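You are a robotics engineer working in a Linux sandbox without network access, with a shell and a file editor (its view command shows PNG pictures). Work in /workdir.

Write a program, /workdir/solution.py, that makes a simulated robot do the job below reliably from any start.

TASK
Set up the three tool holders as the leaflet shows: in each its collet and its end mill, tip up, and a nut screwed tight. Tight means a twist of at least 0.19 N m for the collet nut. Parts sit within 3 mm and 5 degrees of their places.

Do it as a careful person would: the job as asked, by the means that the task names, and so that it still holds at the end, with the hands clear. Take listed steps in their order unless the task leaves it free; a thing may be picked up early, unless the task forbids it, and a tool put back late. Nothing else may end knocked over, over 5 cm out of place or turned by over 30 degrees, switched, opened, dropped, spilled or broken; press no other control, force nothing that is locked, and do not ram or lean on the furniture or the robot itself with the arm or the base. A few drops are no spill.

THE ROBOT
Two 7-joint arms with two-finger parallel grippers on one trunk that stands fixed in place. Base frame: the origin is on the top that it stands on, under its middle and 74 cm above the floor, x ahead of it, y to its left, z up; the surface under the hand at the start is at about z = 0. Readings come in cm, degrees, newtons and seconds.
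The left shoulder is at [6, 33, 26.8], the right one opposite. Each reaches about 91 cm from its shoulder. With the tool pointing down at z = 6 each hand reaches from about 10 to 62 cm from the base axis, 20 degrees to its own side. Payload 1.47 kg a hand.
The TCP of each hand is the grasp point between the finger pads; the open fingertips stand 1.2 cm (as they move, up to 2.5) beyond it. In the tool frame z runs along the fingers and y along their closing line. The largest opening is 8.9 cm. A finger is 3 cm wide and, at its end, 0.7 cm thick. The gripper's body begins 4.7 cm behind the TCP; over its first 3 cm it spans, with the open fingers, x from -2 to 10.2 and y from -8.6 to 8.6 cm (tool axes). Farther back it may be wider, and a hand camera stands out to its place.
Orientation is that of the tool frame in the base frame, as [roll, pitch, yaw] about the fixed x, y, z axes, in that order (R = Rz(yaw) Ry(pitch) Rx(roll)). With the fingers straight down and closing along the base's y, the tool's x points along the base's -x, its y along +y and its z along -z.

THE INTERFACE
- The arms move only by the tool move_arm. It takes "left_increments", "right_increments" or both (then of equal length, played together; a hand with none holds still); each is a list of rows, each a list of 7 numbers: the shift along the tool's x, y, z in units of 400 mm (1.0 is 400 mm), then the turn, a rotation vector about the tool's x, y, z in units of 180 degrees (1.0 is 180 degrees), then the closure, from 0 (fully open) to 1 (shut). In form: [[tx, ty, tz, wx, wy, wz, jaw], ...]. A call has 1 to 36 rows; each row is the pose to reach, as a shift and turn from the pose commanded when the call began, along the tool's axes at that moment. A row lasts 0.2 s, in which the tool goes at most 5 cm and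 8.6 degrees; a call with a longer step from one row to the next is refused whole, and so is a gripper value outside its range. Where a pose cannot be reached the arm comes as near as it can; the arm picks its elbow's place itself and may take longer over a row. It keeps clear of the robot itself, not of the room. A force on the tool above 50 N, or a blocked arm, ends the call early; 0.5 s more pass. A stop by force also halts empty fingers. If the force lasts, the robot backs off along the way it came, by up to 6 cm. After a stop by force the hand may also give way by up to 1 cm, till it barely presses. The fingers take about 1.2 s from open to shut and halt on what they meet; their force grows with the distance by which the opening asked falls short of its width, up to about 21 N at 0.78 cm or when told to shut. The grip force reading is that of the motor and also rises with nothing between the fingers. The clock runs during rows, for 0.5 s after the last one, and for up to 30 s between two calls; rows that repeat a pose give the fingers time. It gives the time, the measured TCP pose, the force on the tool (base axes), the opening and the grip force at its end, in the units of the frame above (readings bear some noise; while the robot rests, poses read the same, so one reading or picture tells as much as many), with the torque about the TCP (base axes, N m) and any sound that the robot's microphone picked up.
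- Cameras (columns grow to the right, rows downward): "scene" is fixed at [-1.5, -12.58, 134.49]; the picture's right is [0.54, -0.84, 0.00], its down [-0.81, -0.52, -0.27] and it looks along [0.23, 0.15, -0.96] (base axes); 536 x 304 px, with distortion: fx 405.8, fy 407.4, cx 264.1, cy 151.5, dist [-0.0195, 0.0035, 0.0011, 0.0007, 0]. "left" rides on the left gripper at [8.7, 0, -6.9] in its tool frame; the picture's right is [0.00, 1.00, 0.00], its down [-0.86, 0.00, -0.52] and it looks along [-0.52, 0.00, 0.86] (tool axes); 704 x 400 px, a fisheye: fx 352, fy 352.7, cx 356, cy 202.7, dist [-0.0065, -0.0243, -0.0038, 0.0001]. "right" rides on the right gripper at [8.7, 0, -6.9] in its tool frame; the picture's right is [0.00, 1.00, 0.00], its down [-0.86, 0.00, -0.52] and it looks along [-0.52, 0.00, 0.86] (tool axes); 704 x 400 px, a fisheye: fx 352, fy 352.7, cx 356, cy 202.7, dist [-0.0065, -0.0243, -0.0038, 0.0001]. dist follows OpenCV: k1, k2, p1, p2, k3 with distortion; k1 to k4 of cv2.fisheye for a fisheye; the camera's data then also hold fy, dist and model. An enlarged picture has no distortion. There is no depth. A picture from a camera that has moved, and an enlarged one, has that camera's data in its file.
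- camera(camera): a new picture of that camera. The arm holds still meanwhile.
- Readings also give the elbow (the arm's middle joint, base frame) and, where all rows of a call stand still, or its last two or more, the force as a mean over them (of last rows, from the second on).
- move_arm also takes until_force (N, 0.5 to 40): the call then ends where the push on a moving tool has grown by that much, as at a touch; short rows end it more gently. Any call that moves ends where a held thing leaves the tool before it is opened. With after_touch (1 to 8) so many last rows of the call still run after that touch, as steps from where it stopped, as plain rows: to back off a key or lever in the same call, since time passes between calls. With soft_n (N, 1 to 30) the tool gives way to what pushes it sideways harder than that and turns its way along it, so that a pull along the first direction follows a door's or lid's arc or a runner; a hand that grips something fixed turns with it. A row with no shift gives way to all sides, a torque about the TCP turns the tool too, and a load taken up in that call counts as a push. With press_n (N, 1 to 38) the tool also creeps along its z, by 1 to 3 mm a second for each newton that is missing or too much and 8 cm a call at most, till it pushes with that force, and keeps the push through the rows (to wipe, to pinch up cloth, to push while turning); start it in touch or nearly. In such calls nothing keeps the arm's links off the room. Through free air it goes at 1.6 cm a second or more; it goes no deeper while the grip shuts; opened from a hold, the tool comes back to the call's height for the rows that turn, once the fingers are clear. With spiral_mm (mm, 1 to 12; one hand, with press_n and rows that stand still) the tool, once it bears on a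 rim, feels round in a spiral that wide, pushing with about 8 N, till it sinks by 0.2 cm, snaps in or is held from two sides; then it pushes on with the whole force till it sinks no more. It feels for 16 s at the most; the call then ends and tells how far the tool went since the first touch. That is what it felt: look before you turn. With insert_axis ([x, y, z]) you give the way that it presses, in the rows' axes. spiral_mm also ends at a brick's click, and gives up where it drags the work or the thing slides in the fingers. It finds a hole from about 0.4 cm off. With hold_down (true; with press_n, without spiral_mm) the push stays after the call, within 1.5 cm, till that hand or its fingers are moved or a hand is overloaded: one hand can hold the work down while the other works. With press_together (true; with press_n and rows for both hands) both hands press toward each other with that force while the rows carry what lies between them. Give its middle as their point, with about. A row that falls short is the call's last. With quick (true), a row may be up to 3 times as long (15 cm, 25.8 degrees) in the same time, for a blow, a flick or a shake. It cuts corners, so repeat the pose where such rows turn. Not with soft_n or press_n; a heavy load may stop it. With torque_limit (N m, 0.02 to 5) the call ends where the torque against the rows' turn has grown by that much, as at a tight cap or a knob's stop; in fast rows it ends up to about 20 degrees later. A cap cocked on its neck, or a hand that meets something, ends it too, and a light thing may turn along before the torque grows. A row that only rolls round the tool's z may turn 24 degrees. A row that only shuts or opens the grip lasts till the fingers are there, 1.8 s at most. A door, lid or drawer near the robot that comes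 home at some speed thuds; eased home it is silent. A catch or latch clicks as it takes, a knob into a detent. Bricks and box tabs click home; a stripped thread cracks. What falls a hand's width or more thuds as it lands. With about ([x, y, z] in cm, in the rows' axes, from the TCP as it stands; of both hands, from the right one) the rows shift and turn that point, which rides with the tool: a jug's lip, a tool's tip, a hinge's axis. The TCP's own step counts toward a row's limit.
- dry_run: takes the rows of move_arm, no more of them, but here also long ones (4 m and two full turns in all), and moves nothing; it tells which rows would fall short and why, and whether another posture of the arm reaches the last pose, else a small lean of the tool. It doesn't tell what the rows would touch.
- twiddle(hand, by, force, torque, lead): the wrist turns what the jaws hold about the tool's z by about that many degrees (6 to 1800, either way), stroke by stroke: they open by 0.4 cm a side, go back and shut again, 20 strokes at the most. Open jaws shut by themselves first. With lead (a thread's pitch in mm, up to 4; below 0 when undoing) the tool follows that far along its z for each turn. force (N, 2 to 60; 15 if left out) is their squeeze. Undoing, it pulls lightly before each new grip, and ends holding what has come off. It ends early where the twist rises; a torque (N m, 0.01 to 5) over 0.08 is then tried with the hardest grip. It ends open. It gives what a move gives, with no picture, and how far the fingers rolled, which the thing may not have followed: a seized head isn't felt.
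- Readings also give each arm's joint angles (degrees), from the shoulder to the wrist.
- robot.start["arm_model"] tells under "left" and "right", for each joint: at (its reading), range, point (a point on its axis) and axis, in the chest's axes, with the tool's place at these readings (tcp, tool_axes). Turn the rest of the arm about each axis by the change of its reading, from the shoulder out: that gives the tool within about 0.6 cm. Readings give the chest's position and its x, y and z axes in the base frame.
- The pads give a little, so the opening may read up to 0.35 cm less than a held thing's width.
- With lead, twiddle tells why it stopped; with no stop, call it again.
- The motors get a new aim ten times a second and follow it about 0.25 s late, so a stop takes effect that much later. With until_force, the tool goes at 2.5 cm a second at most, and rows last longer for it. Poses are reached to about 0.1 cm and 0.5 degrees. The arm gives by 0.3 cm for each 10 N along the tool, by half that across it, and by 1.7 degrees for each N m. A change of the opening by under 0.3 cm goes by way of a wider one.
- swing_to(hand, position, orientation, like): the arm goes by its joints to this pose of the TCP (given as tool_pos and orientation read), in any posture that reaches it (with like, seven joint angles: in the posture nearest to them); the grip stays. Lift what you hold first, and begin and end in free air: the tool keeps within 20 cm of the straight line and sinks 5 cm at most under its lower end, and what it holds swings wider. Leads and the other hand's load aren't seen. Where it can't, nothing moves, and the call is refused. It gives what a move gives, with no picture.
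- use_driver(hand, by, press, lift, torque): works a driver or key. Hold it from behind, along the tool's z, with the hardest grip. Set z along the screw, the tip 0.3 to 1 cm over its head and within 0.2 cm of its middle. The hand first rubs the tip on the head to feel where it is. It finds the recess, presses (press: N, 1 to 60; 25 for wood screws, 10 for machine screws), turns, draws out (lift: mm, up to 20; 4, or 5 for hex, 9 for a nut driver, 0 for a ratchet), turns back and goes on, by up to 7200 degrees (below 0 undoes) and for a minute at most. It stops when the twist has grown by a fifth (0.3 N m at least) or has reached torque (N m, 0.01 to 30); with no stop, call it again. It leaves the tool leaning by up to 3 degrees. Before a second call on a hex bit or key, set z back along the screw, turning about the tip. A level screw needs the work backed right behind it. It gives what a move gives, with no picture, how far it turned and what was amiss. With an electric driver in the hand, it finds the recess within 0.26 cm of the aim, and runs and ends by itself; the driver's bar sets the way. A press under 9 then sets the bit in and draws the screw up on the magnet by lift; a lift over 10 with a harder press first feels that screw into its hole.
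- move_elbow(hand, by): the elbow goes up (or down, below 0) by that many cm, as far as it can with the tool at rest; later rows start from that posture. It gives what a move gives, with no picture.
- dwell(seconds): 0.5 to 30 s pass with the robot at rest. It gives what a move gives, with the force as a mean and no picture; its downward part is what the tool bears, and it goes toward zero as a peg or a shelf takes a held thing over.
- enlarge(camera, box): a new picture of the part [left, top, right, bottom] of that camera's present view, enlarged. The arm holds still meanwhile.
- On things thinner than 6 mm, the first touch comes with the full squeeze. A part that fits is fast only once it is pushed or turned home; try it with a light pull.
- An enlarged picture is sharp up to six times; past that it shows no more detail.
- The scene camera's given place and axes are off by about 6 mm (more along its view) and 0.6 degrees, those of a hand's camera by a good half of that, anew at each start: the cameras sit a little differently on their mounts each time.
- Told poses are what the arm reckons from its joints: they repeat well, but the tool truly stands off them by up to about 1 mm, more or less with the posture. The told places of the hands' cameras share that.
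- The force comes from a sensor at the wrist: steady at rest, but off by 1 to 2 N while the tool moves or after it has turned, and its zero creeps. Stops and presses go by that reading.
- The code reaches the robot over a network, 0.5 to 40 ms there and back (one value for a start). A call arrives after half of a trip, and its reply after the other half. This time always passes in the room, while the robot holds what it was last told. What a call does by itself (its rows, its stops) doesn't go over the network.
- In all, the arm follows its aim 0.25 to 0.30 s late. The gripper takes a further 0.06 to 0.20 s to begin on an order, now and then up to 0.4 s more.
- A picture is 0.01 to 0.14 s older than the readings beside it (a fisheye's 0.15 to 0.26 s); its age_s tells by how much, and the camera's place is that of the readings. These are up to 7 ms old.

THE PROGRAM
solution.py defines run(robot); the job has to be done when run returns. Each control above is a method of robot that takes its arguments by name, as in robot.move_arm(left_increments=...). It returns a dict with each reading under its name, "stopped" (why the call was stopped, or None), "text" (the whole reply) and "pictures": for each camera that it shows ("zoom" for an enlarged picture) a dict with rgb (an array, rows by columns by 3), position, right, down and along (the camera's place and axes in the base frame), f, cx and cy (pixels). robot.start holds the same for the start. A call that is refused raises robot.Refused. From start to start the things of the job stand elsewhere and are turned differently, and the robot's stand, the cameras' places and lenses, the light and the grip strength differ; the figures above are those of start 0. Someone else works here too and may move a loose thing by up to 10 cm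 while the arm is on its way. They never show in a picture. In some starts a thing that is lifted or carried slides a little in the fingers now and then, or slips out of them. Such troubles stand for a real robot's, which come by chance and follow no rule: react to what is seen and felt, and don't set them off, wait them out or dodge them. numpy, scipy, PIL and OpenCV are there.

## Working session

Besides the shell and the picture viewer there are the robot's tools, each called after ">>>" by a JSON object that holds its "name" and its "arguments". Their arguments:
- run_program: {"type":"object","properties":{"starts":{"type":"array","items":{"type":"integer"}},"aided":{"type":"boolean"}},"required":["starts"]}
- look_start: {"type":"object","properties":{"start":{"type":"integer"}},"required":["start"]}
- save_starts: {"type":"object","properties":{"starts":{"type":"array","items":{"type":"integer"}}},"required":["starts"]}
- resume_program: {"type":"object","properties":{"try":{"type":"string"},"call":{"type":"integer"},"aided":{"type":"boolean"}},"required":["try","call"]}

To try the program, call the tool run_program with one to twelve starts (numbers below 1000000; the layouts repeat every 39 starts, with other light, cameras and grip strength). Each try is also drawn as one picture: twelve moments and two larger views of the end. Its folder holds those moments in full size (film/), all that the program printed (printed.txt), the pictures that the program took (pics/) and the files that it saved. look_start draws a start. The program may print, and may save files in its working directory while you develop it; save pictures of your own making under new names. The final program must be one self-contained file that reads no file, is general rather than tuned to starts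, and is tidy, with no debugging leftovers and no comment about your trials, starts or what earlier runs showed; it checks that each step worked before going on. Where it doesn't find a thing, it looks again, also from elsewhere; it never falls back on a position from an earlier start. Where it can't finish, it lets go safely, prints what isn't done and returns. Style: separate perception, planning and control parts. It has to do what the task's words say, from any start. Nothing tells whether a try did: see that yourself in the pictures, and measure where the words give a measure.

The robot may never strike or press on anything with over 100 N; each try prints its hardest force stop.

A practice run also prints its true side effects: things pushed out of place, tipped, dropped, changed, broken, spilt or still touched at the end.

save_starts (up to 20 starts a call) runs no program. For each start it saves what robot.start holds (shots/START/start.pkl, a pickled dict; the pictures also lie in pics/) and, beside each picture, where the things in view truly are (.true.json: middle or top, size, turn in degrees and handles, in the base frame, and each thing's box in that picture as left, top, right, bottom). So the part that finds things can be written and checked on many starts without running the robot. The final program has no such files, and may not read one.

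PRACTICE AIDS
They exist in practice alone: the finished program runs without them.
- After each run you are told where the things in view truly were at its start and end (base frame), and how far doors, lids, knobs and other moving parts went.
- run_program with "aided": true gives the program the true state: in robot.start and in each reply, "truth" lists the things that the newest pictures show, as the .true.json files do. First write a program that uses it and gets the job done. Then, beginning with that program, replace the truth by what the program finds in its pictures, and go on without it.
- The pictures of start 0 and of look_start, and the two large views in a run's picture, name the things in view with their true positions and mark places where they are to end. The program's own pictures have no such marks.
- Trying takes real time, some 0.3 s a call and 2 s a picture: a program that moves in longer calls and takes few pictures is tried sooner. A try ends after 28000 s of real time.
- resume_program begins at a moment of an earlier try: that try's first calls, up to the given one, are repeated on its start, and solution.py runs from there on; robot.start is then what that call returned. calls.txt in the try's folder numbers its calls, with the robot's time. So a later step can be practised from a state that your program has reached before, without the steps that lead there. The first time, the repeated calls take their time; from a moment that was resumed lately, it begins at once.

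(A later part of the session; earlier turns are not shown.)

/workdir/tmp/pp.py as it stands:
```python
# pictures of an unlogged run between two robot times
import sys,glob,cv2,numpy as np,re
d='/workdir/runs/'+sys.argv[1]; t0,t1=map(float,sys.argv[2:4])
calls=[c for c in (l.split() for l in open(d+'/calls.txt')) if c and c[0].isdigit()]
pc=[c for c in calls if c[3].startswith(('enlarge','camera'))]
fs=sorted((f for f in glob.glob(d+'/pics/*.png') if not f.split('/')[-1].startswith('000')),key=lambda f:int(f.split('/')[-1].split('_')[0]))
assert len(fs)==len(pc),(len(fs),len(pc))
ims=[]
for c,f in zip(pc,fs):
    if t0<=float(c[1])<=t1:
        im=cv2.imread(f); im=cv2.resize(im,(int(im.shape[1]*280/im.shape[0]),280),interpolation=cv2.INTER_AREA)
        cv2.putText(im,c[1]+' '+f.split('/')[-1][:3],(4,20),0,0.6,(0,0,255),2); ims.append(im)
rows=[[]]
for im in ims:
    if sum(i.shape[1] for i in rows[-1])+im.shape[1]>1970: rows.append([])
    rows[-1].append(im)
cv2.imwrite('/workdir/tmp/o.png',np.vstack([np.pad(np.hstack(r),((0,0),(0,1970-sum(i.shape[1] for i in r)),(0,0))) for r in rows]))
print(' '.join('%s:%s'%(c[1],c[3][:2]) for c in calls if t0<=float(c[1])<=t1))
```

>>> {"name": "run_program", "arguments": {"starts": [248,260,261,262,263,264,265,266,267,268,269,270]}}

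```text
start 248: the program ran to its end; ended at 952 s after 441 calls; force stops 0; side effects: none; picture: runs/037_start248/film.png
truly, at the start (base frame, cm): setting block middle [24.1, -4.3, 6.7], turned -165.0 degrees; small collet middle [22.7, 15.1, 2.9], turned -34.0 degrees; small end mill middle [26.9, -26.5, 4.6], turned -90.0 degrees; medium collet middle [48.1, 14.5, 2.1], turned -165.0 degrees; medium end mill middle [33.9, -29.5, 5.0], turned -90.0 degrees; large collet middle [48.3, 22.5, 2.1], turned -98.0 degrees; large end mill middle [40.9, -32.5, 5.4], turned -90.0 degrees; collet nut middle [41.7, 33.8, 1.1], turned 27.0 degrees; collet nut middle [40.6, 17.3, 2.0], turned 155.0 degrees; collet nut middle [19.2, 22.4, 1.1], turned -109.0 degrees; leaflet middle [65.3, -0.6, 13.3], turned -86.0 degrees; end mill board middle [33.5, -29.5, 1.7], turned -90.0 degrees; blue t-shirt middle [61.9, -44.3, 4.4], its own corners (two of the hem, then the upper outer ends) [[61.8, -32.0, 0.2], [62.6, -46.2, 0.1], [52.3, -34.1, 0.1], [67.6, -37.1, 0.1]], the middle of its top edge [58.5, -57.9, 0.5], 13% lying open; collet board middle [33.5, 20.5, 0.9], turned -90.0 degrees
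truly, at the end (base frame, cm): setting block middle [24.1, -4.3, 6.7], turned -165.0 degrees; small collet middle [31.3, 1.4, 12.4], turned -61.0 degrees; medium collet middle [25.5, -9.7, 12.4], turned -94.0 degrees; medium end mill middle [25.5, -9.7, 14.5], turned -44.0 degrees; large collet middle [14.9, -3.0, 12.4], turned 180.0 degrees; large end mill middle [14.9, -3.0, 14.9], turned -22.0 degrees; collet nut middle [31.3, 1.4, 13.3], turned 57.0 degrees; collet nut middle [25.5, -9.7, 13.3], turned 149.0 degrees; collet nut middle [14.9, -3.0, 13.3], turned -158.0 degrees; end mill board middle [33.5, -29.5, 1.7], turned -90.0 degrees; collet board middle [33.5, 20.5, 0.9], turned -90.0 degrees; grey t-shirt middle [61.4, 35.2, 5.4], its own corners (two of the hem, then the upper outer ends) [[58.5, 26.4, 0.2], [60.3, 31.2, 0.1], [67.5, 24.9, 1.7], [65.7, 28.0, 0.5]], the middle of its top edge [61.9, 38.2, 9.8], 10% lying open; blue t-shirt middle [61.9, -44.3, 4.4], its own corners (two of the hem, then the upper outer ends) [[61.8, -32.0, 0.2], [62.6, -46.2, 0.1], [52.3, -34.1, 0.1], [67.6, -37.1, 0.1]], the middle of its top edge [58.5, -57.9, 0.5], 13% lying open
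small collet: it has slipped out of the fingers
medium collet: it has slipped out of the fingers
All three holders are set up and tight.

start 260: the program ran to its end; ended at 889 s after 396 calls; force stops 0; side effects: none; picture: runs/037_start260/film.png
truly, at the start (base frame, cm): setting block middle [26.9, 0.3, 6.7], turned -13.0 degrees; small collet middle [12.5, 22.8, 2.1], turned -57.0 degrees; small end mill middle [21.9, -21.5, 4.6], turned -90.0 degrees; medium collet middle [32.8, 22.0, 2.9], turned -18.0 degrees; medium end mill middle [28.9, -24.5, 5.0], turned -90.0 degrees; large collet middle [17.9, 19.5, 2.9], turned 117.0 degrees; large end mill middle [35.9, -27.5, 5.4], turned -90.0 degrees; collet nut middle [18.7, 35.5, 1.6], turned 160.0 degrees; collet nut middle [41.7, 32.3, 1.5], turned 140.0 degrees; collet nut middle [42.4, 23.4, 1.1], turned -14.0 degrees; end mill board middle [28.5, -24.5, 1.7], turned -90.0 degrees; blue t-shirt middle [56.9, -39.3, 4.4], its own corners (two of the hem, then the upper outer ends) [[56.8, -27.0, 0.2], [57.6, -41.2, 0.1], [47.3, -29.1, 0.1], [62.6, -32.1, 0.1]], the middle of its top edge [53.5, -52.9, 0.5], 13% lying open; collet board middle [28.5, 25.5, 0.9], turned -90.0 degrees; leaflet middle [58.2, -4.8, 13.3], turned -87.0 degrees
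truly, at the end (base frame, cm): setting block middle [26.9, 0.3, 6.7], turned -13.0 degrees; small collet middle [17.8, -1.3, 12.4], turned -45.0 degrees; medium collet middle [28.2, 5.7, 12.4], turned -71.0 degrees; medium end mill middle [28.2, 5.7, 14.5], turned -49.0 degrees; large collet middle [34.3, -5.2, 12.4], turned 131.0 degrees; large end mill middle [34.3, -5.2, 14.9], turned -65.0 degrees; collet nut middle [34.3, -5.2, 13.3], turned 172.0 degrees; collet nut middle [28.2, 5.7, 13.3], turned 41.0 degrees; collet nut middle [17.8, -1.3, 13.3], turned -83.0 degrees; collet board middle [28.5, 25.5, 0.9], turned -90.0 degrees; end mill board middle [28.5, -24.5, 1.7], turned -90.0 degrees; grey t-shirt middle [56.3, 40.2, 5.2], its own corners (two of the hem, then the upper outer ends) [[53.5, 31.4, 0.2], [55.3, 36.2, 0.1], [62.5, 29.9, 1.6], [60.7, 33.0, 0.5]], the middle of its top edge [56.7, 43.1, 9.7], 10% lying open; blue t-shirt middle [56.9, -39.3, 4.4], its own corners (two of the hem, then the upper outer ends) [[56.8, -27.0, 0.2], [57.6, -41.2, 0.1], [47.3, -29.1, 0.1], [62.6, -32.1, 0.1]], the middle of its top edge [53.5, -52.9, 0.5], 13% lying open
All three holders are set up and tight.

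start 261: the program ran to its end; ended at 976 s after 396 calls; force stops 0; side effects: none; picture: runs/037_start261/film.png
truly, at the start (base frame, cm): setting block middle [20.1, -5.4, 6.7], turned -91.0 degrees; small collet middle [10.7, 24.4, 2.1], turned 143.0 degrees; small end mill middle [17.6, -26.2, 4.6], turned -89.0 degrees; medium collet middle [40.7, 20.9, 2.1], turned 79.0 degrees; medium end mill middle [24.6, -29.1, 5.0], turned -89.0 degrees; large collet middle [38.2, 2.9, 2.1], turned -21.0 degrees; large end mill middle [31.7, -31.9, 5.4], turned -89.0 degrees; collet nut middle [27.6, 32.3, 1.1], turned 179.0 degrees; collet nut middle [27.2, 20.7, 1.9], turned -118.0 degrees; collet nut middle [34.1, 33.6, 1.1], turned -85.0 degrees; leaflet middle [54.9, -8.9, 13.3], turned -86.0 degrees; blue t-shirt middle [51.9, -44.3, 4.4], its own corners (two of the hem, then the upper outer ends) [[51.8, -32.0, 0.2], [52.6, -46.2, 0.1], [42.3, -34.1, 0.1], [57.6, -37.1, 0.1]], the middle of its top edge [48.5, -58.0, 0.5], 13% lying open; end mill board middle [24.2, -29.1, 1.7], turned -89.0 degrees; collet board middle [23.5, 20.5, 0.9], turned -90.0 degrees; grey t-shirt middle [51.4, 35.2, 5.4], its own corners (two of the hem, then the upper outer ends) [[48.5, 26.4, 0.2], [50.3, 31.2, 0.1], [57.5, 24.9, 1.7], [55.7, 28.0, 0.5]], the middle of its top edge [51.9, 38.2, 9.8], 10% lying open
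truly, at the end (base frame, cm): setting block middle [20.1, -5.4, 6.7], turned -91.0 degrees; small collet middle [16.7, 3.2, 12.4], turned 170.0 degrees; small end mill middle [16.7, 3.2, 14.1], turned -91.0 degrees; medium collet middle [25.7, -5.6, 12.4], turned 48.0 degrees; medium end mill middle [25.7, -5.6, 14.5], turned -63.0 degrees; large collet middle [16.3, -13.8, 12.4], turned -36.0 degrees; large end mill middle [16.3, -13.8, 14.9], turned -34.0 degrees; collet nut middle [16.3, -13.9, 13.3], turned 112.0 degrees; collet nut middle [25.7, -5.5, 13.3], turned 88.0 degrees; collet nut middle [16.7, 3.1, 13.3], turned 163.0 degrees; end mill board middle [24.2, -29.1, 1.7], turned -89.0 degrees; grey t-shirt middle [51.4, 35.2, 5.4], its own corners (two of the hem, then the upper outer ends) [[48.5, 26.4, 0.2], [50.3, 31.2, 0.1], [57.5, 24.9, 1.7], [55.7, 28.0, 0.5]], the middle of its top edge [51.8, 38.2, 9.8], 10% lying open; blue t-shirt middle [51.9, -44.3, 4.4], its own corners (two of the hem, then the upper outer ends) [[51.8, -32.0, 0.2], [52.6, -46.2, 0.1], [42.3, -34.1, 0.1], [57.6, -37.1, 0.1]], the middle of its top edge [48.5, -58.0, 0.5], 13% lying open; collet board middle [23.5, 20.5, 0.9], turned -90.0 degrees
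All three holders are set up and tight.

start 262: the program ran to its end; ended at 866 s after 398 calls; force stops 0; side effects: none; picture: runs/037_start262/film.png
truly, at the start (base frame, cm): setting block middle [33.5, 0.3, 6.7], turned -92.0 degrees; small collet middle [32.2, 18.2, 2.9], turned -147.0 degrees; small end mill middle [28.6, -21.2, 4.6], turned -86.0 degrees; medium collet middle [18.4, 14.8, 2.1], turned 159.0 degrees; medium end mill middle [35.8, -23.7, 5.0], turned -86.0 degrees; large collet middle [47.9, -2.3, 2.1], turned 112.0 degrees; large end mill middle [43.0, -26.2, 5.4], turned -86.0 degrees; collet nut middle [20.5, 22.6, 1.6], turned 1.0 degrees; collet nut middle [26.4, 38.4, 1.1], turned 156.0 degrees; collet nut middle [46.7, 36.5, 1.1], turned -169.0 degrees; leaflet middle [62.1, -3.4, 13.3], turned -89.0 degrees; collet board middle [33.5, 25.5, 0.9], turned -90.0 degrees; end mill board middle [35.4, -23.7, 1.7], turned -86.0 degrees; grey t-shirt middle [61.4, 40.2, 5.4], its own corners (two of the hem, then the upper outer ends) [[58.5, 31.4, 0.2], [60.3, 36.2, 0.1], [67.6, 29.9, 1.7], [65.7, 32.9, 0.5]], the middle of its top edge [61.9, 43.1, 9.8], 10% lying open
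truly, at the end (base frame, cm): setting block middle [33.5, 0.3, 6.7], turned -92.0 degrees; small collet middle [30.2, 9.0, 12.4], turned 157.0 degrees; small end mill middle [30.2, 9.0, 14.1], turned -52.0 degrees; medium collet middle [39.1, 0.2, 12.4], turned -174.0 degrees; medium end mill middle [39.1, 0.2, 14.5], turned -56.0 degrees; large collet middle [29.6, -8.1, 12.4], turned -162.0 degrees; large end mill middle [29.6, -8.0, 14.9], turned -49.0 degrees; collet nut middle [29.6, -8.0, 13.3], turned 12.0 degrees; collet nut middle [39.1, 0.1, 13.3], turned 65.0 degrees; collet nut middle [30.2, 9.0, 13.3], turned 103.0 degrees; collet board middle [33.5, 25.5, 0.9], turned -90.0 degrees; end mill board middle [35.4, -23.7, 1.7], turned -86.0 degrees; grey t-shirt middle [61.3, 40.2, 5.3], its own corners (two of the hem, then the upper outer ends) [[58.5, 31.4, 0.2], [60.3, 36.2, 0.1], [67.6, 29.9, 1.7], [65.7, 32.9, 0.5]], the middle of its top edge [61.6, 42.9, 9.7], 10% lying open; blue t-shirt middle [61.9, -39.3, 4.4], its own corners (two of the hem, then the upper outer ends) [[61.8, -27.0, 0.2], [62.6, -41.2, 0.1], [52.3, -29.2, 0.1], [67.6, -32.2, 0.1]], the middle of its top edge [58.5, -53.0, 0.5], 13% lying open
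small collet: it is not seen where it was
All three holders are set up and tight.

start 263: the program ran to its end; ended at 824 s after 383 calls; force stops 0; side effects: none; picture: runs/037_start263/film.png
truly, at the start (base frame, cm): setting block middle [21.2, 3.6, 6.7], turned 94.0 degrees; small collet middle [43.0, 27.4, 2.9], turned -33.0 degrees; small end mill middle [28.4, -16.4, 4.6], turned -93.0 degrees; medium collet middle [19.0, 31.3, 2.1], turned 117.0 degrees; medium end mill middle [35.2, -19.8, 5.0], turned -93.0 degrees; large collet middle [48.1, 38.1, 2.1], turned -167.0 degrees; large end mill middle [42.0, -23.3, 5.4], turned -93.0 degrees; collet nut middle [29.1, 30.2, 1.9], turned 114.0 degrees; collet nut middle [43.1, 20.1, 1.6], turned 102.0 degrees; collet nut middle [44.0, 8.4, 1.1], turned -35.0 degrees; end mill board middle [34.8, -19.8, 1.7], turned -93.0 degrees; leaflet middle [63.4, 8.3, 13.3], turned -91.0 degrees; blue t-shirt middle [61.9, -34.3, 4.4], its own corners (two of the hem, then the upper outer ends) [[61.8, -22.0, 0.2], [62.6, -36.2, 0.1], [52.3, -24.1, 0.1], [67.6, -27.1, 0.1]], the middle of its top edge [58.5, -47.9, 0.5], 13% lying open; collet board middle [33.5, 30.5, 0.9], turned -90.0 degrees
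truly, at the end (base frame, cm): setting block middle [21.2, 3.6, 6.7], turned 94.0 degrees; small collet middle [25.4, -4.7, 12.4], turned -106.0 degrees; small end mill middle [25.4, -4.7, 14.1], turned -67.0 degrees; medium collet middle [15.7, 3.2, 12.4], turned 87.0 degrees; medium end mill middle [15.7, 3.2, 14.5], turned -40.0 degrees; large collet middle [24.4, 12.3, 12.4], turned 99.0 degrees; large end mill middle [24.4, 12.3, 14.9], turned -38.0 degrees; collet nut middle [24.4, 12.3, 13.3], turned 127.0 degrees; collet nut middle [15.7, 3.2, 13.3], turned 123.0 degrees; collet nut middle [25.4, -4.7, 13.3], turned -61.0 degrees; collet board middle [33.5, 30.5, 0.9], turned -90.0 degrees; end mill board middle [34.7, -19.8, 1.7], turned -94.0 degrees; grey t-shirt middle [61.3, 45.2, 5.4], its own corners (two of the hem, then the upper outer ends) [[58.5, 36.4, 0.2], [60.3, 41.2, 0.1], [67.5, 34.9, 1.7], [65.7, 38.0, 0.5]], the middle of its top edge [61.8, 48.2, 9.8], 10% lying open; blue t-shirt middle [61.9, -34.3, 4.4], its own corners (two of the hem, then the upper outer ends) [[61.8, -22.0, 0.2], [62.6, -36.2, 0.1], [52.3, -24.1, 0.1], [67.6, -27.1, 0.1]], the middle of its top edge [58.5, -47.9, 0.5], 13% lying open
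All three holders are set up and tight.

start 264: the program ran to its end; ended at 906 s after 391 calls; force stops 0; side effects: none; picture: runs/037_start264/film.png
truly, at the start (base frame, cm): setting block middle [28.2, -7.8, 6.7], turned -169.0 degrees; small collet middle [32.7, 15.0, 2.9], turned 66.0 degrees; small end mill middle [21.9, -31.5, 4.6], turned -90.0 degrees; medium collet middle [20.9, 25.6, 2.1], turned -157.0 degrees; medium end mill middle [28.9, -34.5, 5.0], turned -90.0 degrees; large collet middle [42.9, 7.7, 2.1], turned 177.0 degrees; large end mill middle [35.9, -37.5, 5.4], turned -90.0 degrees; collet nut middle [15.5, 11.6, 1.6], turned -31.0 degrees; collet nut middle [30.5, 29.2, 1.1], turned 16.0 degrees; collet nut middle [12.9, 21.6, 1.1], turned -162.0 degrees; blue t-shirt middle [56.9, -49.3, 4.4], its own corners (two of the hem, then the upper outer ends) [[56.8, -37.0, 0.2], [57.6, -51.2, 0.1], [47.3, -39.2, 0.1], [62.6, -42.2, 0.1]], the middle of its top edge [53.5, -63.0, 0.5], 13% lying open; end mill board middle [28.5, -34.5, 1.7], turned -90.0 degrees; leaflet middle [60.2, -3.9, 13.3], turned -90.0 degrees; collet board middle [28.5, 15.5, 0.9], turned -90.0 degrees
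truly, at the end (base frame, cm): setting block middle [28.2, -7.8, 6.7], turned -169.0 degrees; medium collet middle [29.3, -13.2, 12.4], turned -75.0 degrees; large collet middle [19.2, -5.8, 12.4], turned 103.0 degrees; large end mill middle [19.2, -5.8, 14.9], turned -15.0 degrees; collet nut middle [29.3, -13.2, 13.3], turned -172.0 degrees; collet nut middle [35.9, -2.6, 13.3], turned 30.0 degrees; collet nut middle [19.2, -5.8, 13.3], turned -123.0 degrees; end mill board middle [28.5, -34.5, 1.7], turned -90.0 degrees; blue t-shirt middle [56.9, -49.3, 4.4], its own corners (two of the hem, then the upper outer ends) [[56.8, -37.0, 0.2], [57.6, -51.2, 0.1], [47.3, -39.2, 0.1], [62.6, -42.2, 0.1]], the middle of its top edge [53.5, -63.0, 0.5], 13% lying open; grey t-shirt middle [56.4, 30.2, 5.4], its own corners (two of the hem, then the upper outer ends) [[53.5, 21.4, 0.2], [55.3, 26.2, 0.1], [62.6, 19.9, 1.7], [60.7, 22.9, 0.5]], the middle of its top edge [56.9, 33.1, 9.8], 10% lying open; collet board middle [28.5, 15.5, 0.9], turned -90.0 degrees
All three holders are set up and tight.

start 265: the program ran to its end; ended at 846 s after 398 calls; force stops 0; side effects: none; picture: runs/037_start265/film.png
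truly, at the start (base frame, cm): setting block middle [26.2, 4.6, 6.7], turned -149.0 degrees; small collet middle [47.5, 7.1, 2.1], turned -180.0 degrees; small end mill middle [26.9, -16.5, 4.6], turned -90.0 degrees; medium collet middle [20.3, 36.2, 2.1], turned 74.0 degrees; medium end mill middle [33.9, -19.5, 5.0], turned -90.0 degrees; large collet middle [47.8, 13.5, 2.1], turned -44.0 degrees; large end mill middle [40.9, -22.5, 5.4], turned -90.0 degrees; collet nut middle [37.9, 42.6, 1.1], turned -8.0 degrees; collet nut middle [47.8, 25.4, 1.1], turned -107.0 degrees; collet nut middle [28.4, 43.5, 1.1], turned 120.0 degrees; end mill board middle [33.5, -19.5, 1.7], turned -90.0 degrees; blue t-shirt middle [61.9, -34.3, 4.4], its own corners (two of the hem, then the upper outer ends) [[61.8, -22.0, 0.2], [62.6, -36.2, 0.1], [52.3, -24.1, 0.1], [67.6, -27.1, 0.1]], the middle of its top edge [58.5, -47.9, 0.5], 13% lying open; leaflet middle [63.0, 3.6, 13.3], turned -92.0 degrees; collet board middle [33.8, 29.8, 0.9], turned -90.0 degrees; window housing middle [54.5, -10.5, 73.6], turned -90.0 degrees
truly, at the end (base frame, cm): setting block middle [26.2, 4.6, 6.7], turned -149.0 degrees; small collet middle [31.7, 12.1, 12.4], turned -172.0 degrees; medium collet middle [29.1, -0.1, 12.4], turned 58.0 degrees; medium end mill middle [29.1, -0.1, 14.5], turned -61.0 degrees; large collet middle [17.0, 3.4, 12.4], turned -56.0 degrees; large end mill middle [17.0, 3.4, 14.9], turned -33.0 degrees; collet nut middle [29.1, -0.1, 13.3], turned -119.0 degrees; collet nut middle [31.7, 12.1, 13.3], turned -161.0 degrees; collet nut middle [17.1, 3.4, 13.3], turned -3.0 degrees; collet board middle [33.8, 29.8, 0.9], turned -90.0 degrees; end mill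 board middle [33.5, -19.5, 1.7], turned -90.0 degrees; grey t-shirt middle [61.4, 45.2, 5.4], its own corners (two of the hem, then the upper outer ends) [[58.5, 36.4, 0.2], [60.3, 41.2, 0.1], [67.5, 34.9, 1.7], [65.7, 38.0, 0.5]], the middle of its top edge [61.9, 48.2, 9.8], 10% lying open; blue t-shirt middle [61.9, -34.3, 4.4], its own corners (two of the hem, then the upper outer ends) [[61.8, -22.0, 0.2], [62.6, -36.2, 0.1], [52.3, -24.1, 0.1], [67.6, -27.1, 0.1]], the middle of its top edge [58.5, -47.9, 0.5], 13% lying open
small collet: it is not seen where it was
All three holders are set up and tight.

start 266: the program ran to its end; ended at 920 s after 388 calls; force stops 0; side effects: none; picture: runs/037_start266/film.png
truly, at the start (base frame, cm): setting block middle [23.1, -5.0, 6.7], turned -108.0 degrees; small collet middle [17.7, 33.4, 2.1], turned -11.0 degrees; small end mill middle [21.9, -26.5, 4.6], turned -90.0 degrees; medium collet middle [42.9, -1.3, 2.1], turned -89.0 degrees; medium end mill middle [28.9, -29.5, 5.0], turned -90.0 degrees; large collet middle [24.6, 18.6, 2.9], turned -77.0 degrees; large end mill middle [35.9, -32.5, 5.4], turned -90.0 degrees; collet nut middle [25.8, 28.9, 1.9], turned 140.0 degrees; collet nut middle [41.4, 20.6, 1.6], turned -39.0 degrees; collet nut middle [43.5, 12.1, 1.1], turned -171.0 degrees; leaflet middle [59.9, -4.3, 13.3], turned -90.0 degrees; end mill board middle [28.5, -29.5, 1.7], turned -90.0 degrees; collet board middle [28.5, 20.5, 0.9], turned -90.0 degrees; blue t-shirt middle [56.9, -44.3, 4.4], its own corners (two of the hem, then the upper outer ends) [[56.8, -32.0, 0.2], [57.6, -46.2, 0.1], [47.3, -34.1, 0.1], [62.6, -37.1, 0.1]], the middle of its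 top edge [53.5, -57.9, 0.5], 13% lying open; grey t-shirt middle [56.4, 35.2, 5.4], its own corners (two of the hem, then the upper outer ends) [[53.5, 26.4, 0.2], [55.3, 31.2, 0.1], [62.5, 24.9, 1.7], [60.7, 28.0, 0.5]], the middle of its top edge [56.9, 38.2, 9.8], 10% lying open
truly, at the end (base frame, cm): setting block middle [23.1, -5.0, 6.7], turned -108.0 degrees; small collet middle [22.3, 4.3, 12.4], turned -45.0 degrees; small end mill middle [22.3, 4.3, 14.1], turned -59.0 degrees; medium collet middle [28.3, -6.8, 12.4], turned -62.0 degrees; medium end mill middle [28.3, -6.8, 14.5], turned -44.0 degrees; large collet middle [16.9, -11.9, 12.4], turned 154.0 degrees; large end mill middle [16.9, -11.9, 14.9], turned -36.0 degrees; collet nut middle [16.9, -11.9, 13.3], turned 98.0 degrees; collet nut middle [28.3, -6.7, 13.3], turned -93.0 degrees; collet nut middle [22.3, 4.2, 13.3], turned 150.0 degrees; end mill board middle [28.5, -29.5, 1.7], turned -90.0 degrees; grey t-shirt middle [56.4, 35.2, 5.4], its own corners (two of the hem, then the upper outer ends) [[53.5, 26.4, 0.2], [55.3, 31.2, 0.1], [62.5, 24.9, 1.7], [60.7, 28.0, 0.5]], the middle of its top edge [56.9, 38.2, 9.8], 10% lying open; collet board middle [28.5, 20.5, 0.9], turned -90.0 degrees; blue t-shirt middle [56.9, -44.3, 4.4], its own corners (two of the hem, then the upper outer ends) [[56.8, -32.0, 0.2], [57.6, -46.2, 0.1], [47.3, -34.1, 0.1], [62.6, -37.1, 0.1]], the middle of its top edge [53.5, -57.9, 0.5], 13% lying open
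All three holders are set up and tight.

start 267: the program ran to its end; ended at 902 s after 408 calls; force stops 0; side effects: none; picture: runs/037_start267/film.png
truly, at the start (base frame, cm): setting block middle [27.1, -3.6, 6.7], turned -89.0 degrees; small collet middle [38.1, 21.6, 2.9], turned -82.0 degrees; small end mill middle [23.7, -26.1, 4.6], turned -87.0 degrees; medium collet middle [25.8, 30.6, 2.1], turned 163.0 degrees; medium end mill middle [30.8, -28.7, 5.0], turned -87.0 degrees; large collet middle [40.6, -0.7, 2.1], turned -179.0 degrees; large end mill middle [38.0, -31.3, 5.4], turned -87.0 degrees; collet nut middle [15.8, 25.7, 1.6], turned 92.0 degrees; collet nut middle [32.2, 31.9, 1.1], turned 3.0 degrees; collet nut middle [40.5, 28.6, 1.6], turned 171.0 degrees; blue t-shirt middle [56.9, -44.3, 4.4], its own corners (two of the hem, then the upper outer ends) [[56.8, -32.0, 0.2], [57.6, -46.2, 0.1], [47.3, -34.1, 0.1], [62.6, -37.1, 0.1]], the middle of its top edge [53.5, -57.9, 0.5], 13% lying open; leaflet middle [59.1, -8.4, 13.3], turned -93.0 degrees; collet board middle [28.5, 20.5, 0.9], turned -90.0 degrees; end mill board middle [30.4, -28.7, 1.7], turned -87.0 degrees; grey t-shirt middle [56.4, 35.2, 5.4], its own corners (two of the hem, then the upper outer ends) [[53.5, 26.4, 0.2], [55.3, 31.2, 0.1], [62.5, 24.9, 1.7], [60.7, 28.0, 0.5]], the middle of its top edge [56.9, 38.2, 9.8], 10% lying open
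truly, at the end (base frame, cm): setting block middle [27.1, -3.6, 6.7], turned -89.0 degrees; small collet middle [23.3, 4.8, 12.4], turned -71.0 degrees; small end mill middle [23.3, 4.8, 14.1], turned -56.0 degrees; medium collet middle [32.7, -3.5, 12.4], turned 131.0 degrees; medium end mill middle [32.7, -3.4, 14.5], turned -45.0 degrees; large collet middle [23.6, -12.1, 12.4], turned -115.0 degrees; large end mill middle [23.6, -12.1, 14.9], turned -41.0 degrees; collet nut middle [23.7, -12.1, 13.3], turned 146.0 degrees; collet nut middle [23.3, 4.9, 13.3], turned 35.0 degrees; collet nut middle [32.7, -3.5, 13.3], turned -96.0 degrees; end mill board middle [30.4, -28.7, 1.7], turned -87.0 degrees; grey t-shirt middle [56.4, 35.2, 5.4], its own corners (two of the hem, then the upper outer ends) [[53.5, 26.4, 0.2], [55.3, 31.2, 0.1], [62.5, 24.9, 1.6], [60.7, 28.0, 0.5]], the middle of its top edge [56.9, 38.2, 9.8], 10% lying open; collet board middle [28.5, 20.5, 0.9], turned -90.0 degrees; blue t-shirt middle [56.9, -44.3, 4.4], its own corners (two of the hem, then the upper outer ends) [[56.8, -32.0, 0.2], [57.6, -46.2, 0.1], [47.3, -34.1, 0.1], [62.6, -37.1, 0.1]], the middle of its top edge [53.5, -57.9, 0.5], 13% lying open
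nut: it is not seen where it was
All three holders are set up and tight.

start 268: the program ran to its end; ended at 1050 s after 480 calls; force stops 0; side effects: none; picture: runs/037_start268/film.png
truly, at the start (base frame, cm): setting block middle [35.6, -4.7, 6.7], turned 109.0 degrees; small collet middle [17.6, 26.3, 2.1], turned -67.0 degrees; small end mill middle [26.9, -26.5, 4.6], turned -90.0 degrees; medium collet middle [28.3, 32.7, 1.5], turned -180.0 degrees; medium end mill middle [33.9, -29.5, 5.0], turned -90.0 degrees; large collet middle [34.0, 33.5, 1.5], turned 2.0 degrees; large end mill middle [40.9, -32.5, 5.4], turned -90.0 degrees; collet nut middle [25.9, 15.9, 2.0], turned 162.0 degrees; collet nut middle [41.5, 30.1, 1.7], turned -20.0 degrees; collet nut middle [47.4, 19.6, 1.1], turned 107.0 degrees; end mill board middle [33.5, -29.5, 1.7], turned -90.0 degrees; blue t-shirt middle [61.9, -44.3, 4.4], its own corners (two of the hem, then the upper outer ends) [[61.8, -32.0, 0.2], [62.6, -46.2, 0.1], [52.3, -34.1, 0.1], [67.6, -37.1, 0.1]], the middle of its top edge [58.5, -57.9, 0.5], 13% lying open; collet board middle [33.5, 20.5, 0.9], turned -90.0 degrees; leaflet middle [64.0, 0.9, 13.3], turned -95.0 degrees
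truly, at the end (base frame, cm): setting block middle [35.6, -4.7, 6.7], turned 109.0 degrees; small collet middle [41.8, -11.6, 12.4], turned 5.0 degrees; small end mill middle [41.8, -11.6, 14.1], turned -80.0 degrees; medium collet middle [30.4, -6.5, 12.4], turned -137.0 degrees; medium end mill middle [30.4, -6.4, 14.5], turned -50.0 degrees; large collet middle [36.4, 4.6, 12.4], turned 116.0 degrees; large end mill middle [36.4, 4.6, 14.9], turned -39.0 degrees; collet nut middle [30.4, -6.4, 13.3], turned 74.0 degrees; collet nut middle [36.4, 4.5, 13.3], turned -147.0 degrees; collet nut middle [41.8, -11.6, 13.3], turned 55.0 degrees; end mill board middle [33.5, -29.5, 1.7], turned -90.0 degrees; collet board middle [33.5, 20.5, 0.9], turned -90.0 degrees; grey t-shirt middle [61.4, 35.2, 5.4], its own corners (two of the hem, then the upper outer ends) [[58.5, 26.4, 0.2], [60.3, 31.2, 0.1], [67.5, 24.9, 1.7], [65.7, 28.0, 0.5]], the middle of its top edge [61.9, 38.2, 9.8], 10% lying open; blue t-shirt middle [61.9, -44.3, 4.4], its own corners (two of the hem, then the upper outer ends) [[61.8, -32.0, 0.2], [62.6, -46.2, 0.1], [52.3, -34.1, 0.1], [67.6, -37.1, 0.1]], the middle of its top edge [58.5, -57.9, 0.5], 13% lying open
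All three holders are set up and tight.

start 269: the program ran to its end; ended at 879 s after 386 calls; force stops 0; side effects: none; picture: runs/037_start269/film.png
truly, at the start (base frame, cm): setting block middle [26.9, 0.0, 6.7], turned -90.0 degrees; small collet middle [13.5, 19.3, 2.1], turned 87.0 degrees; small end mill middle [22.6, -21.4, 4.6], turned -84.0 degrees; medium collet middle [41.1, 19.7, 2.1], turned 47.0 degrees; medium end mill middle [29.9, -23.6, 5.0], turned -84.0 degrees; large collet middle [12.0, 12.3, 2.1], turned -146.0 degrees; large end mill middle [37.2, -25.8, 5.4], turned -84.0 degrees; collet nut middle [22.0, 39.1, 1.1], turned -70.0 degrees; collet nut middle [34.8, 38.9, 1.1], turned -44.0 degrees; collet nut middle [41.4, 6.0, 1.1], turned 160.0 degrees; end mill board middle [29.5, -23.7, 1.7], turned -84.0 degrees; leaflet middle [61.4, 2.2, 13.3], turned -91.0 degrees; collet board middle [28.1, 23.8, 0.9], turned -89.0 degrees; blue t-shirt middle [56.9, -39.3, 4.4], its own corners (two of the hem, then the upper outer ends) [[56.8, -27.0, 0.2], [57.6, -41.2, 0.1], [47.3, -29.1, 0.1], [62.6, -32.1, 0.1]], the middle of its top edge [53.5, -52.9, 0.5], 13% lying open; grey t-shirt middle [56.4, 40.2, 5.4], its own corners (two of the hem, then the upper outer ends) [[53.5, 31.4, 0.2], [55.3, 36.2, 0.1], [62.5, 29.9, 1.7], [60.7, 33.0, 0.5]], the middle of its top edge [56.9, 43.2, 9.8], 10% lying open
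truly, at the end (base frame, cm): setting block middle [26.9, 0.0, 6.7], turned -90.0 degrees; small end mill middle [23.3, 8.5, 14.1], turned -65.0 degrees; medium collet middle [32.5, 0.0, 12.4], turned -2.0 degrees; medium end mill middle [32.5, 0.0, 14.5], turned -58.0 degrees; large collet middle [23.3, -8.5, 12.4], turned -153.0 degrees; large end mill middle [23.3, -8.5, 14.9], turned -43.0 degrees; collet nut middle [23.3, -8.5, 13.3], turned -98.0 degrees; collet nut middle [32.5, 0.0, 13.3], turned -103.0 degrees; collet nut middle [23.3, 8.5, 13.3], turned 117.0 degrees; collet board middle [28.1, 23.8, 0.9], turned -89.0 degrees; end mill board middle [29.5, -23.7, 1.7], turned -84.0 degrees; grey t-shirt middle [56.4, 40.2, 5.4], its own corners (two of the hem, then the upper outer ends) [[53.5, 31.4, 0.2], [55.3, 36.2, 0.1], [62.5, 29.9, 1.6], [60.7, 33.0, 0.5]], the middle of its top edge [56.9, 43.2, 9.8], 10% lying open; blue t-shirt middle [56.9, -39.3, 4.4], its own corners (two of the hem, then the upper outer ends) [[56.8, -27.0, 0.2], [57.6, -41.2, 0.1], [47.3, -29.1, 0.1], [62.6, -32.1, 0.1]], the middle of its top edge [53.5, -52.9, 0.5], 13% lying open
All three holders are set up and tight.

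start 270: the program ran to its end; ended at 902 s after 412 calls; force stops 0; side effects: none; picture: runs/037_start270/film.png
truly, at the start (base frame, cm): setting block middle [26.9, 0.0, 6.7], turned -90.0 degrees; small collet middle [14.0, -6.7, 2.1], turned 27.0 degrees; small end mill middle [21.9, -21.5, 4.6], turned -90.0 degrees; medium collet middle [21.2, 19.2, 2.9], turned 60.0 degrees; medium end mill middle [28.9, -24.5, 5.0], turned -90.0 degrees; large collet middle [22.4, 35.4, 2.1], turned -91.0 degrees; large end mill middle [35.9, -27.5, 5.4], turned -90.0 degrees; collet nut middle [43.3, 18.0, 1.1], turned -111.0 degrees; collet nut middle [12.5, 15.4, 1.1], turned -113.0 degrees; collet nut middle [41.9, 31.4, 1.6], turned 10.0 degrees; leaflet middle [59.4, -2.6, 13.3], turned -89.0 degrees; end mill board middle [28.5, -24.5, 1.7], turned -90.0 degrees; blue t-shirt middle [56.9, -39.3, 4.4], its own corners (two of the hem, then the upper outer ends) [[56.8, -27.0, 0.2], [57.6, -41.2, 0.1], [47.3, -29.1, 0.1], [62.6, -32.1, 0.1]], the middle of its top edge [53.5, -52.9, 0.5], 13% lying open; collet board middle [29.3, 25.4, 0.9], turned -89.0 degrees
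truly, at the end (base frame, cm): setting block middle [27.0, 0.0, 6.7], turned -90.0 degrees; small collet middle [23.3, 8.5, 12.4], turned -90.0 degrees; small end mill middle [23.3, 8.5, 14.1], turned -80.0 degrees; medium collet middle [32.5, 0.0, 12.4], turned 131.0 degrees; medium end mill middle [32.5, 0.0, 14.5], turned -58.0 degrees; large collet middle [23.3, -8.5, 12.4], turned -132.0 degrees; large end mill middle [23.3, -8.5, 14.9], turned -55.0 degrees; collet nut middle [23.3, 8.5, 13.3], turned -135.0 degrees; collet nut middle [23.3, -8.5, 13.3], turned 41.0 degrees; collet nut middle [32.5, 0.0, 13.3], turned 113.0 degrees; collet board middle [29.3, 25.4, 0.9], turned -89.0 degrees; end mill board middle [28.5, -24.5, 1.7], turned -90.0 degrees; grey t-shirt middle [56.4, 40.2, 5.4], its own corners (two of the hem, then the upper outer ends) [[53.5, 31.4, 0.2], [55.3, 36.2, 0.1], [62.5, 29.9, 1.7], [60.7, 33.0, 0.5]], the middle of its top edge [56.9, 43.2, 9.8], 10% lying open; blue t-shirt middle [56.9, -39.3, 4.4], its own corners (two of the hem, then the upper outer ends) [[56.8, -27.0, 0.2], [57.6, -41.2, 0.1], [47.3, -29.1, 0.1], [62.6, -32.1, 0.1]], the middle of its top edge [53.5, -52.9, 0.5], 13% lying open
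nut: the right hand does not get there: swing_to is refused: it found no way there; nothing moved
All three holders are set up and tight.
```

```bash
cd /workdir; cmp solution.py tmp/solution_037.py && echo same; cat tmp/ends.py; python tmp/ends.py 037
```

```text
same
# the last close view of each holder, from the program's own pictures
import sys,glob,json,cv2,numpy as np,re
rows=[]
for d in sorted(glob.glob(f'/workdir/runs/{sys.argv[1]}_*')):
    calls=[l.split() for l in open(d+'/calls.txt')]
    calls=[c for c in calls if c and c[0].isdigit()]
    zs=sorted(glob.glob(d+'/pics/*_zoom.png'),key=lambda f:int(re.findall(r'(\d+)_zoom',f)[0]))
    en=[i for i,c in enumerate(calls) if c[3].startswith('enlarge')]
    assert len(en)==len(zs),(len(en),len(zs))
    picks=[]
    for k,i in enumerate(en):
        prev=en[k-1] if k else 0
        if any(c[3].startswith('twiddle') for c in calls[prev:i]): picks.append(zs[k])
    ims=[cv2.resize(cv2.imread(f),(220,220),interpolation=cv2.INTER_AREA) for f in picks[-3:]]
    while len(ims)<3: ims.append(np.zeros((220,220,3),np.uint8))
    im=np.hstack(ims); cv2.putText(im,d.split('start')[1],(4,20),0,0.7,(0,0,255),2); rows.append(im)
while len(rows)%3: rows.append(np.zeros_like(rows[0]))
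cv2.imwrite('/workdir/tmp/o.png',np.vstack([np.hstack(rows[i:i+3]) for i in range(0,len(rows),3)]))
```

View /workdir/tmp/o.png

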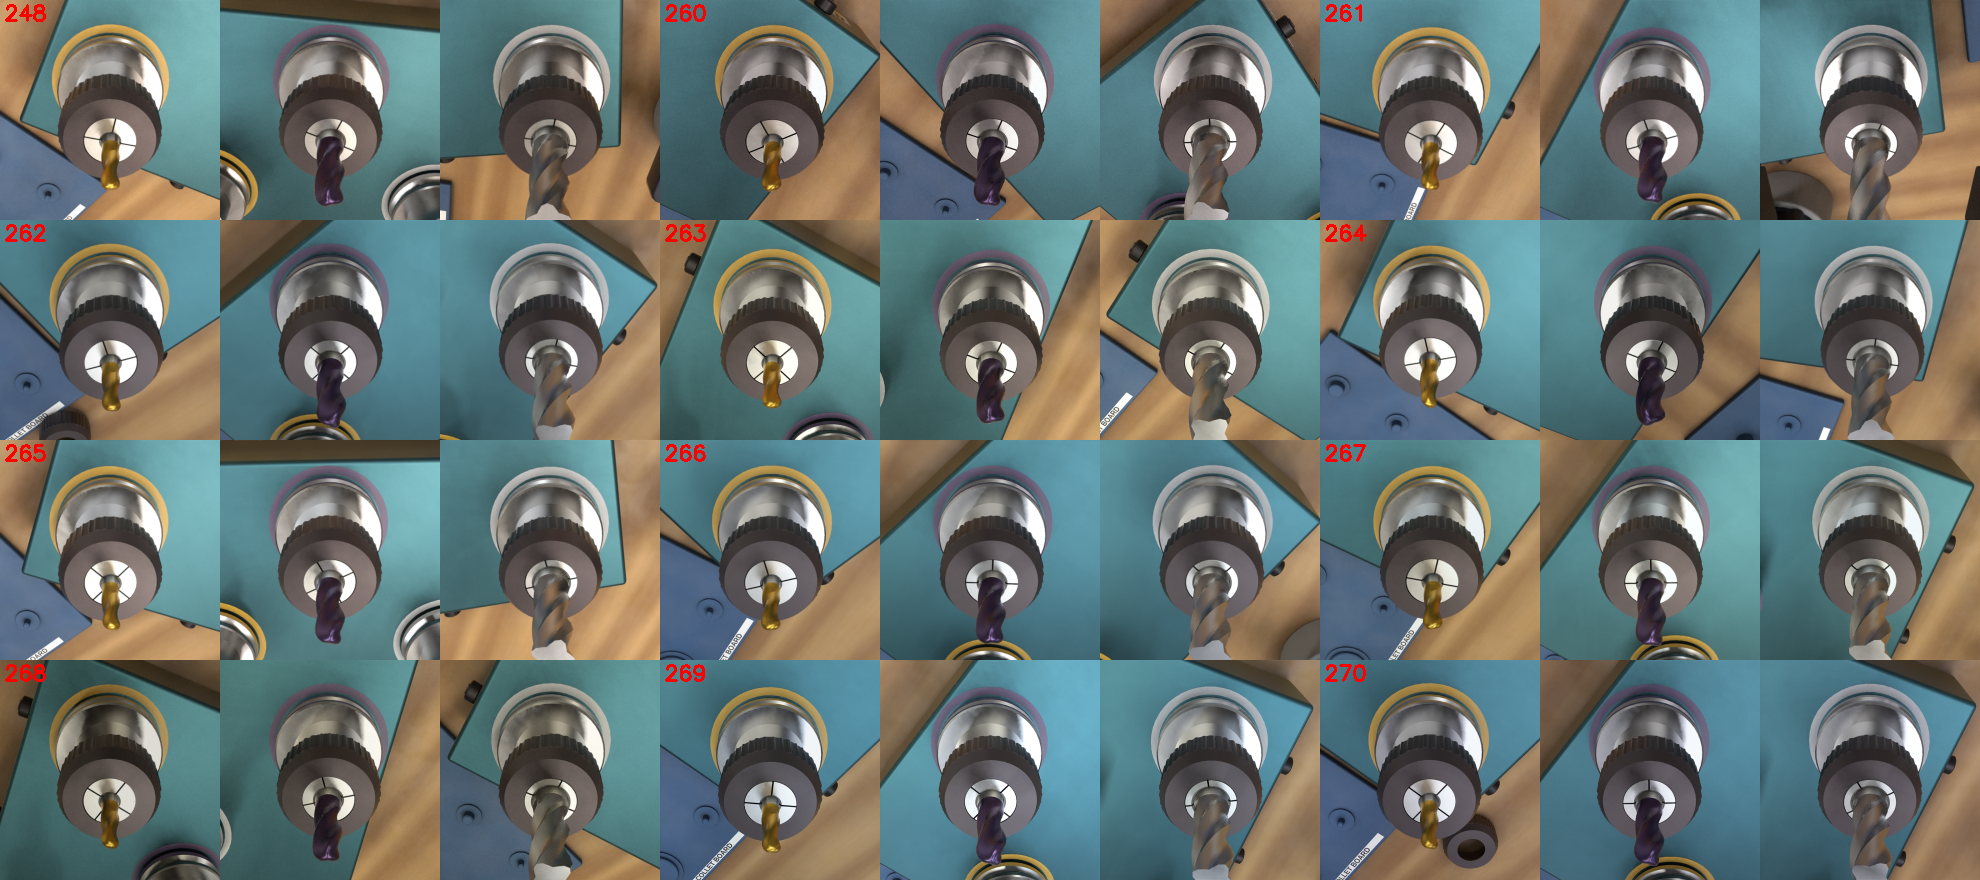

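```bash
cd /workdir; grep -n -i "refus\|twiddle" runs/037_start270/calls.txt | head -20; awk '$2>430 && $2<640' runs/037_start270/calls.txt | awk '{printf "%s:%s ", $2, substr($4,1,2)}'; echo; python tmp/pp.py 037_start270 430 560
```

```text
265:265 380.9 s twiddle
269:269 408.7 s twiddle
273:273 436.6 s twiddle
277:277 464.2 s twiddle
281:281 484.1 s twiddle
322:322 566.3 s twiddle
326:326 598.7 s twiddle
330:330 631.0 s twiddle
334:334 664.2 s twiddle
338:338 680.0 s twiddle
388:388 782.0 s twiddle
392:392 814.0 s twiddle
396:396 847.0 s twiddle
400:400 879.3 s twiddle
404:404 894.7 s twiddle
436.6:tw 439.4:mo 442.7:mo 443.5:mo 464.2:tw 466.9:mo 470.4:mo 471.2:mo 484.1:tw 484.8:mo 487.0:mo 487.0:en 488.3:mo 492.2:sw 493.1:mo 494.2:dw 494.3:en 494.6:ca 497.7:mo 497.7:en 498.7:mo 501.1:mo 502.9:mo 504.7:mo 507.2:mo 510.9:sw 512.0:dw 512.0:en 512.2:en 514.7:mo 514.8:en 514.9:en 515.8:mo 519.1:mo 519.1:en 519.2:en 520.2:mo 522.4:mo 523.6:mo 525.5:mo 525.5:en 526.9:mo 527.9:sw 528.9:mo 530.0:dw 530.0:en 531.3:mo 532.1:mo 535.9:mo 566.3:tw 567.1:mo 567.8:mo 568.6:mo 598.7:tw 599.4:mo 600.2:mo 600.9:mo 631.0:tw 631.8:mo 632.5:mo 633.3:mo 
436.6:tw 439.4:mo 442.7:mo 443.5:mo 464.2:tw 466.9:mo 470.4:mo 471.2:mo 484.1:tw 484.8:mo 487.0:mo 487.0:en 488.3:mo 492.2:sw 493.1:mo 494.2:dw 494.3:en 494.6:ca 497.7:mo 497.7:en 498.7:mo 501.1:mo 502.9:mo 504.7:mo 507.2:mo 510.9:sw 512.0:dw 512.0:en 512.2:en 514.7:mo 514.8:en 514.9:en 515.8:mo 519.1:mo 519.1:en 519.2:en 520.2:mo 522.4:mo 523.6:mo 525.5:mo 525.5:en 526.9:mo 527.9:sw 528.9:mo 530.0:dw 530.0:en 531.3:mo 532.1:mo 535.9:mo
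```

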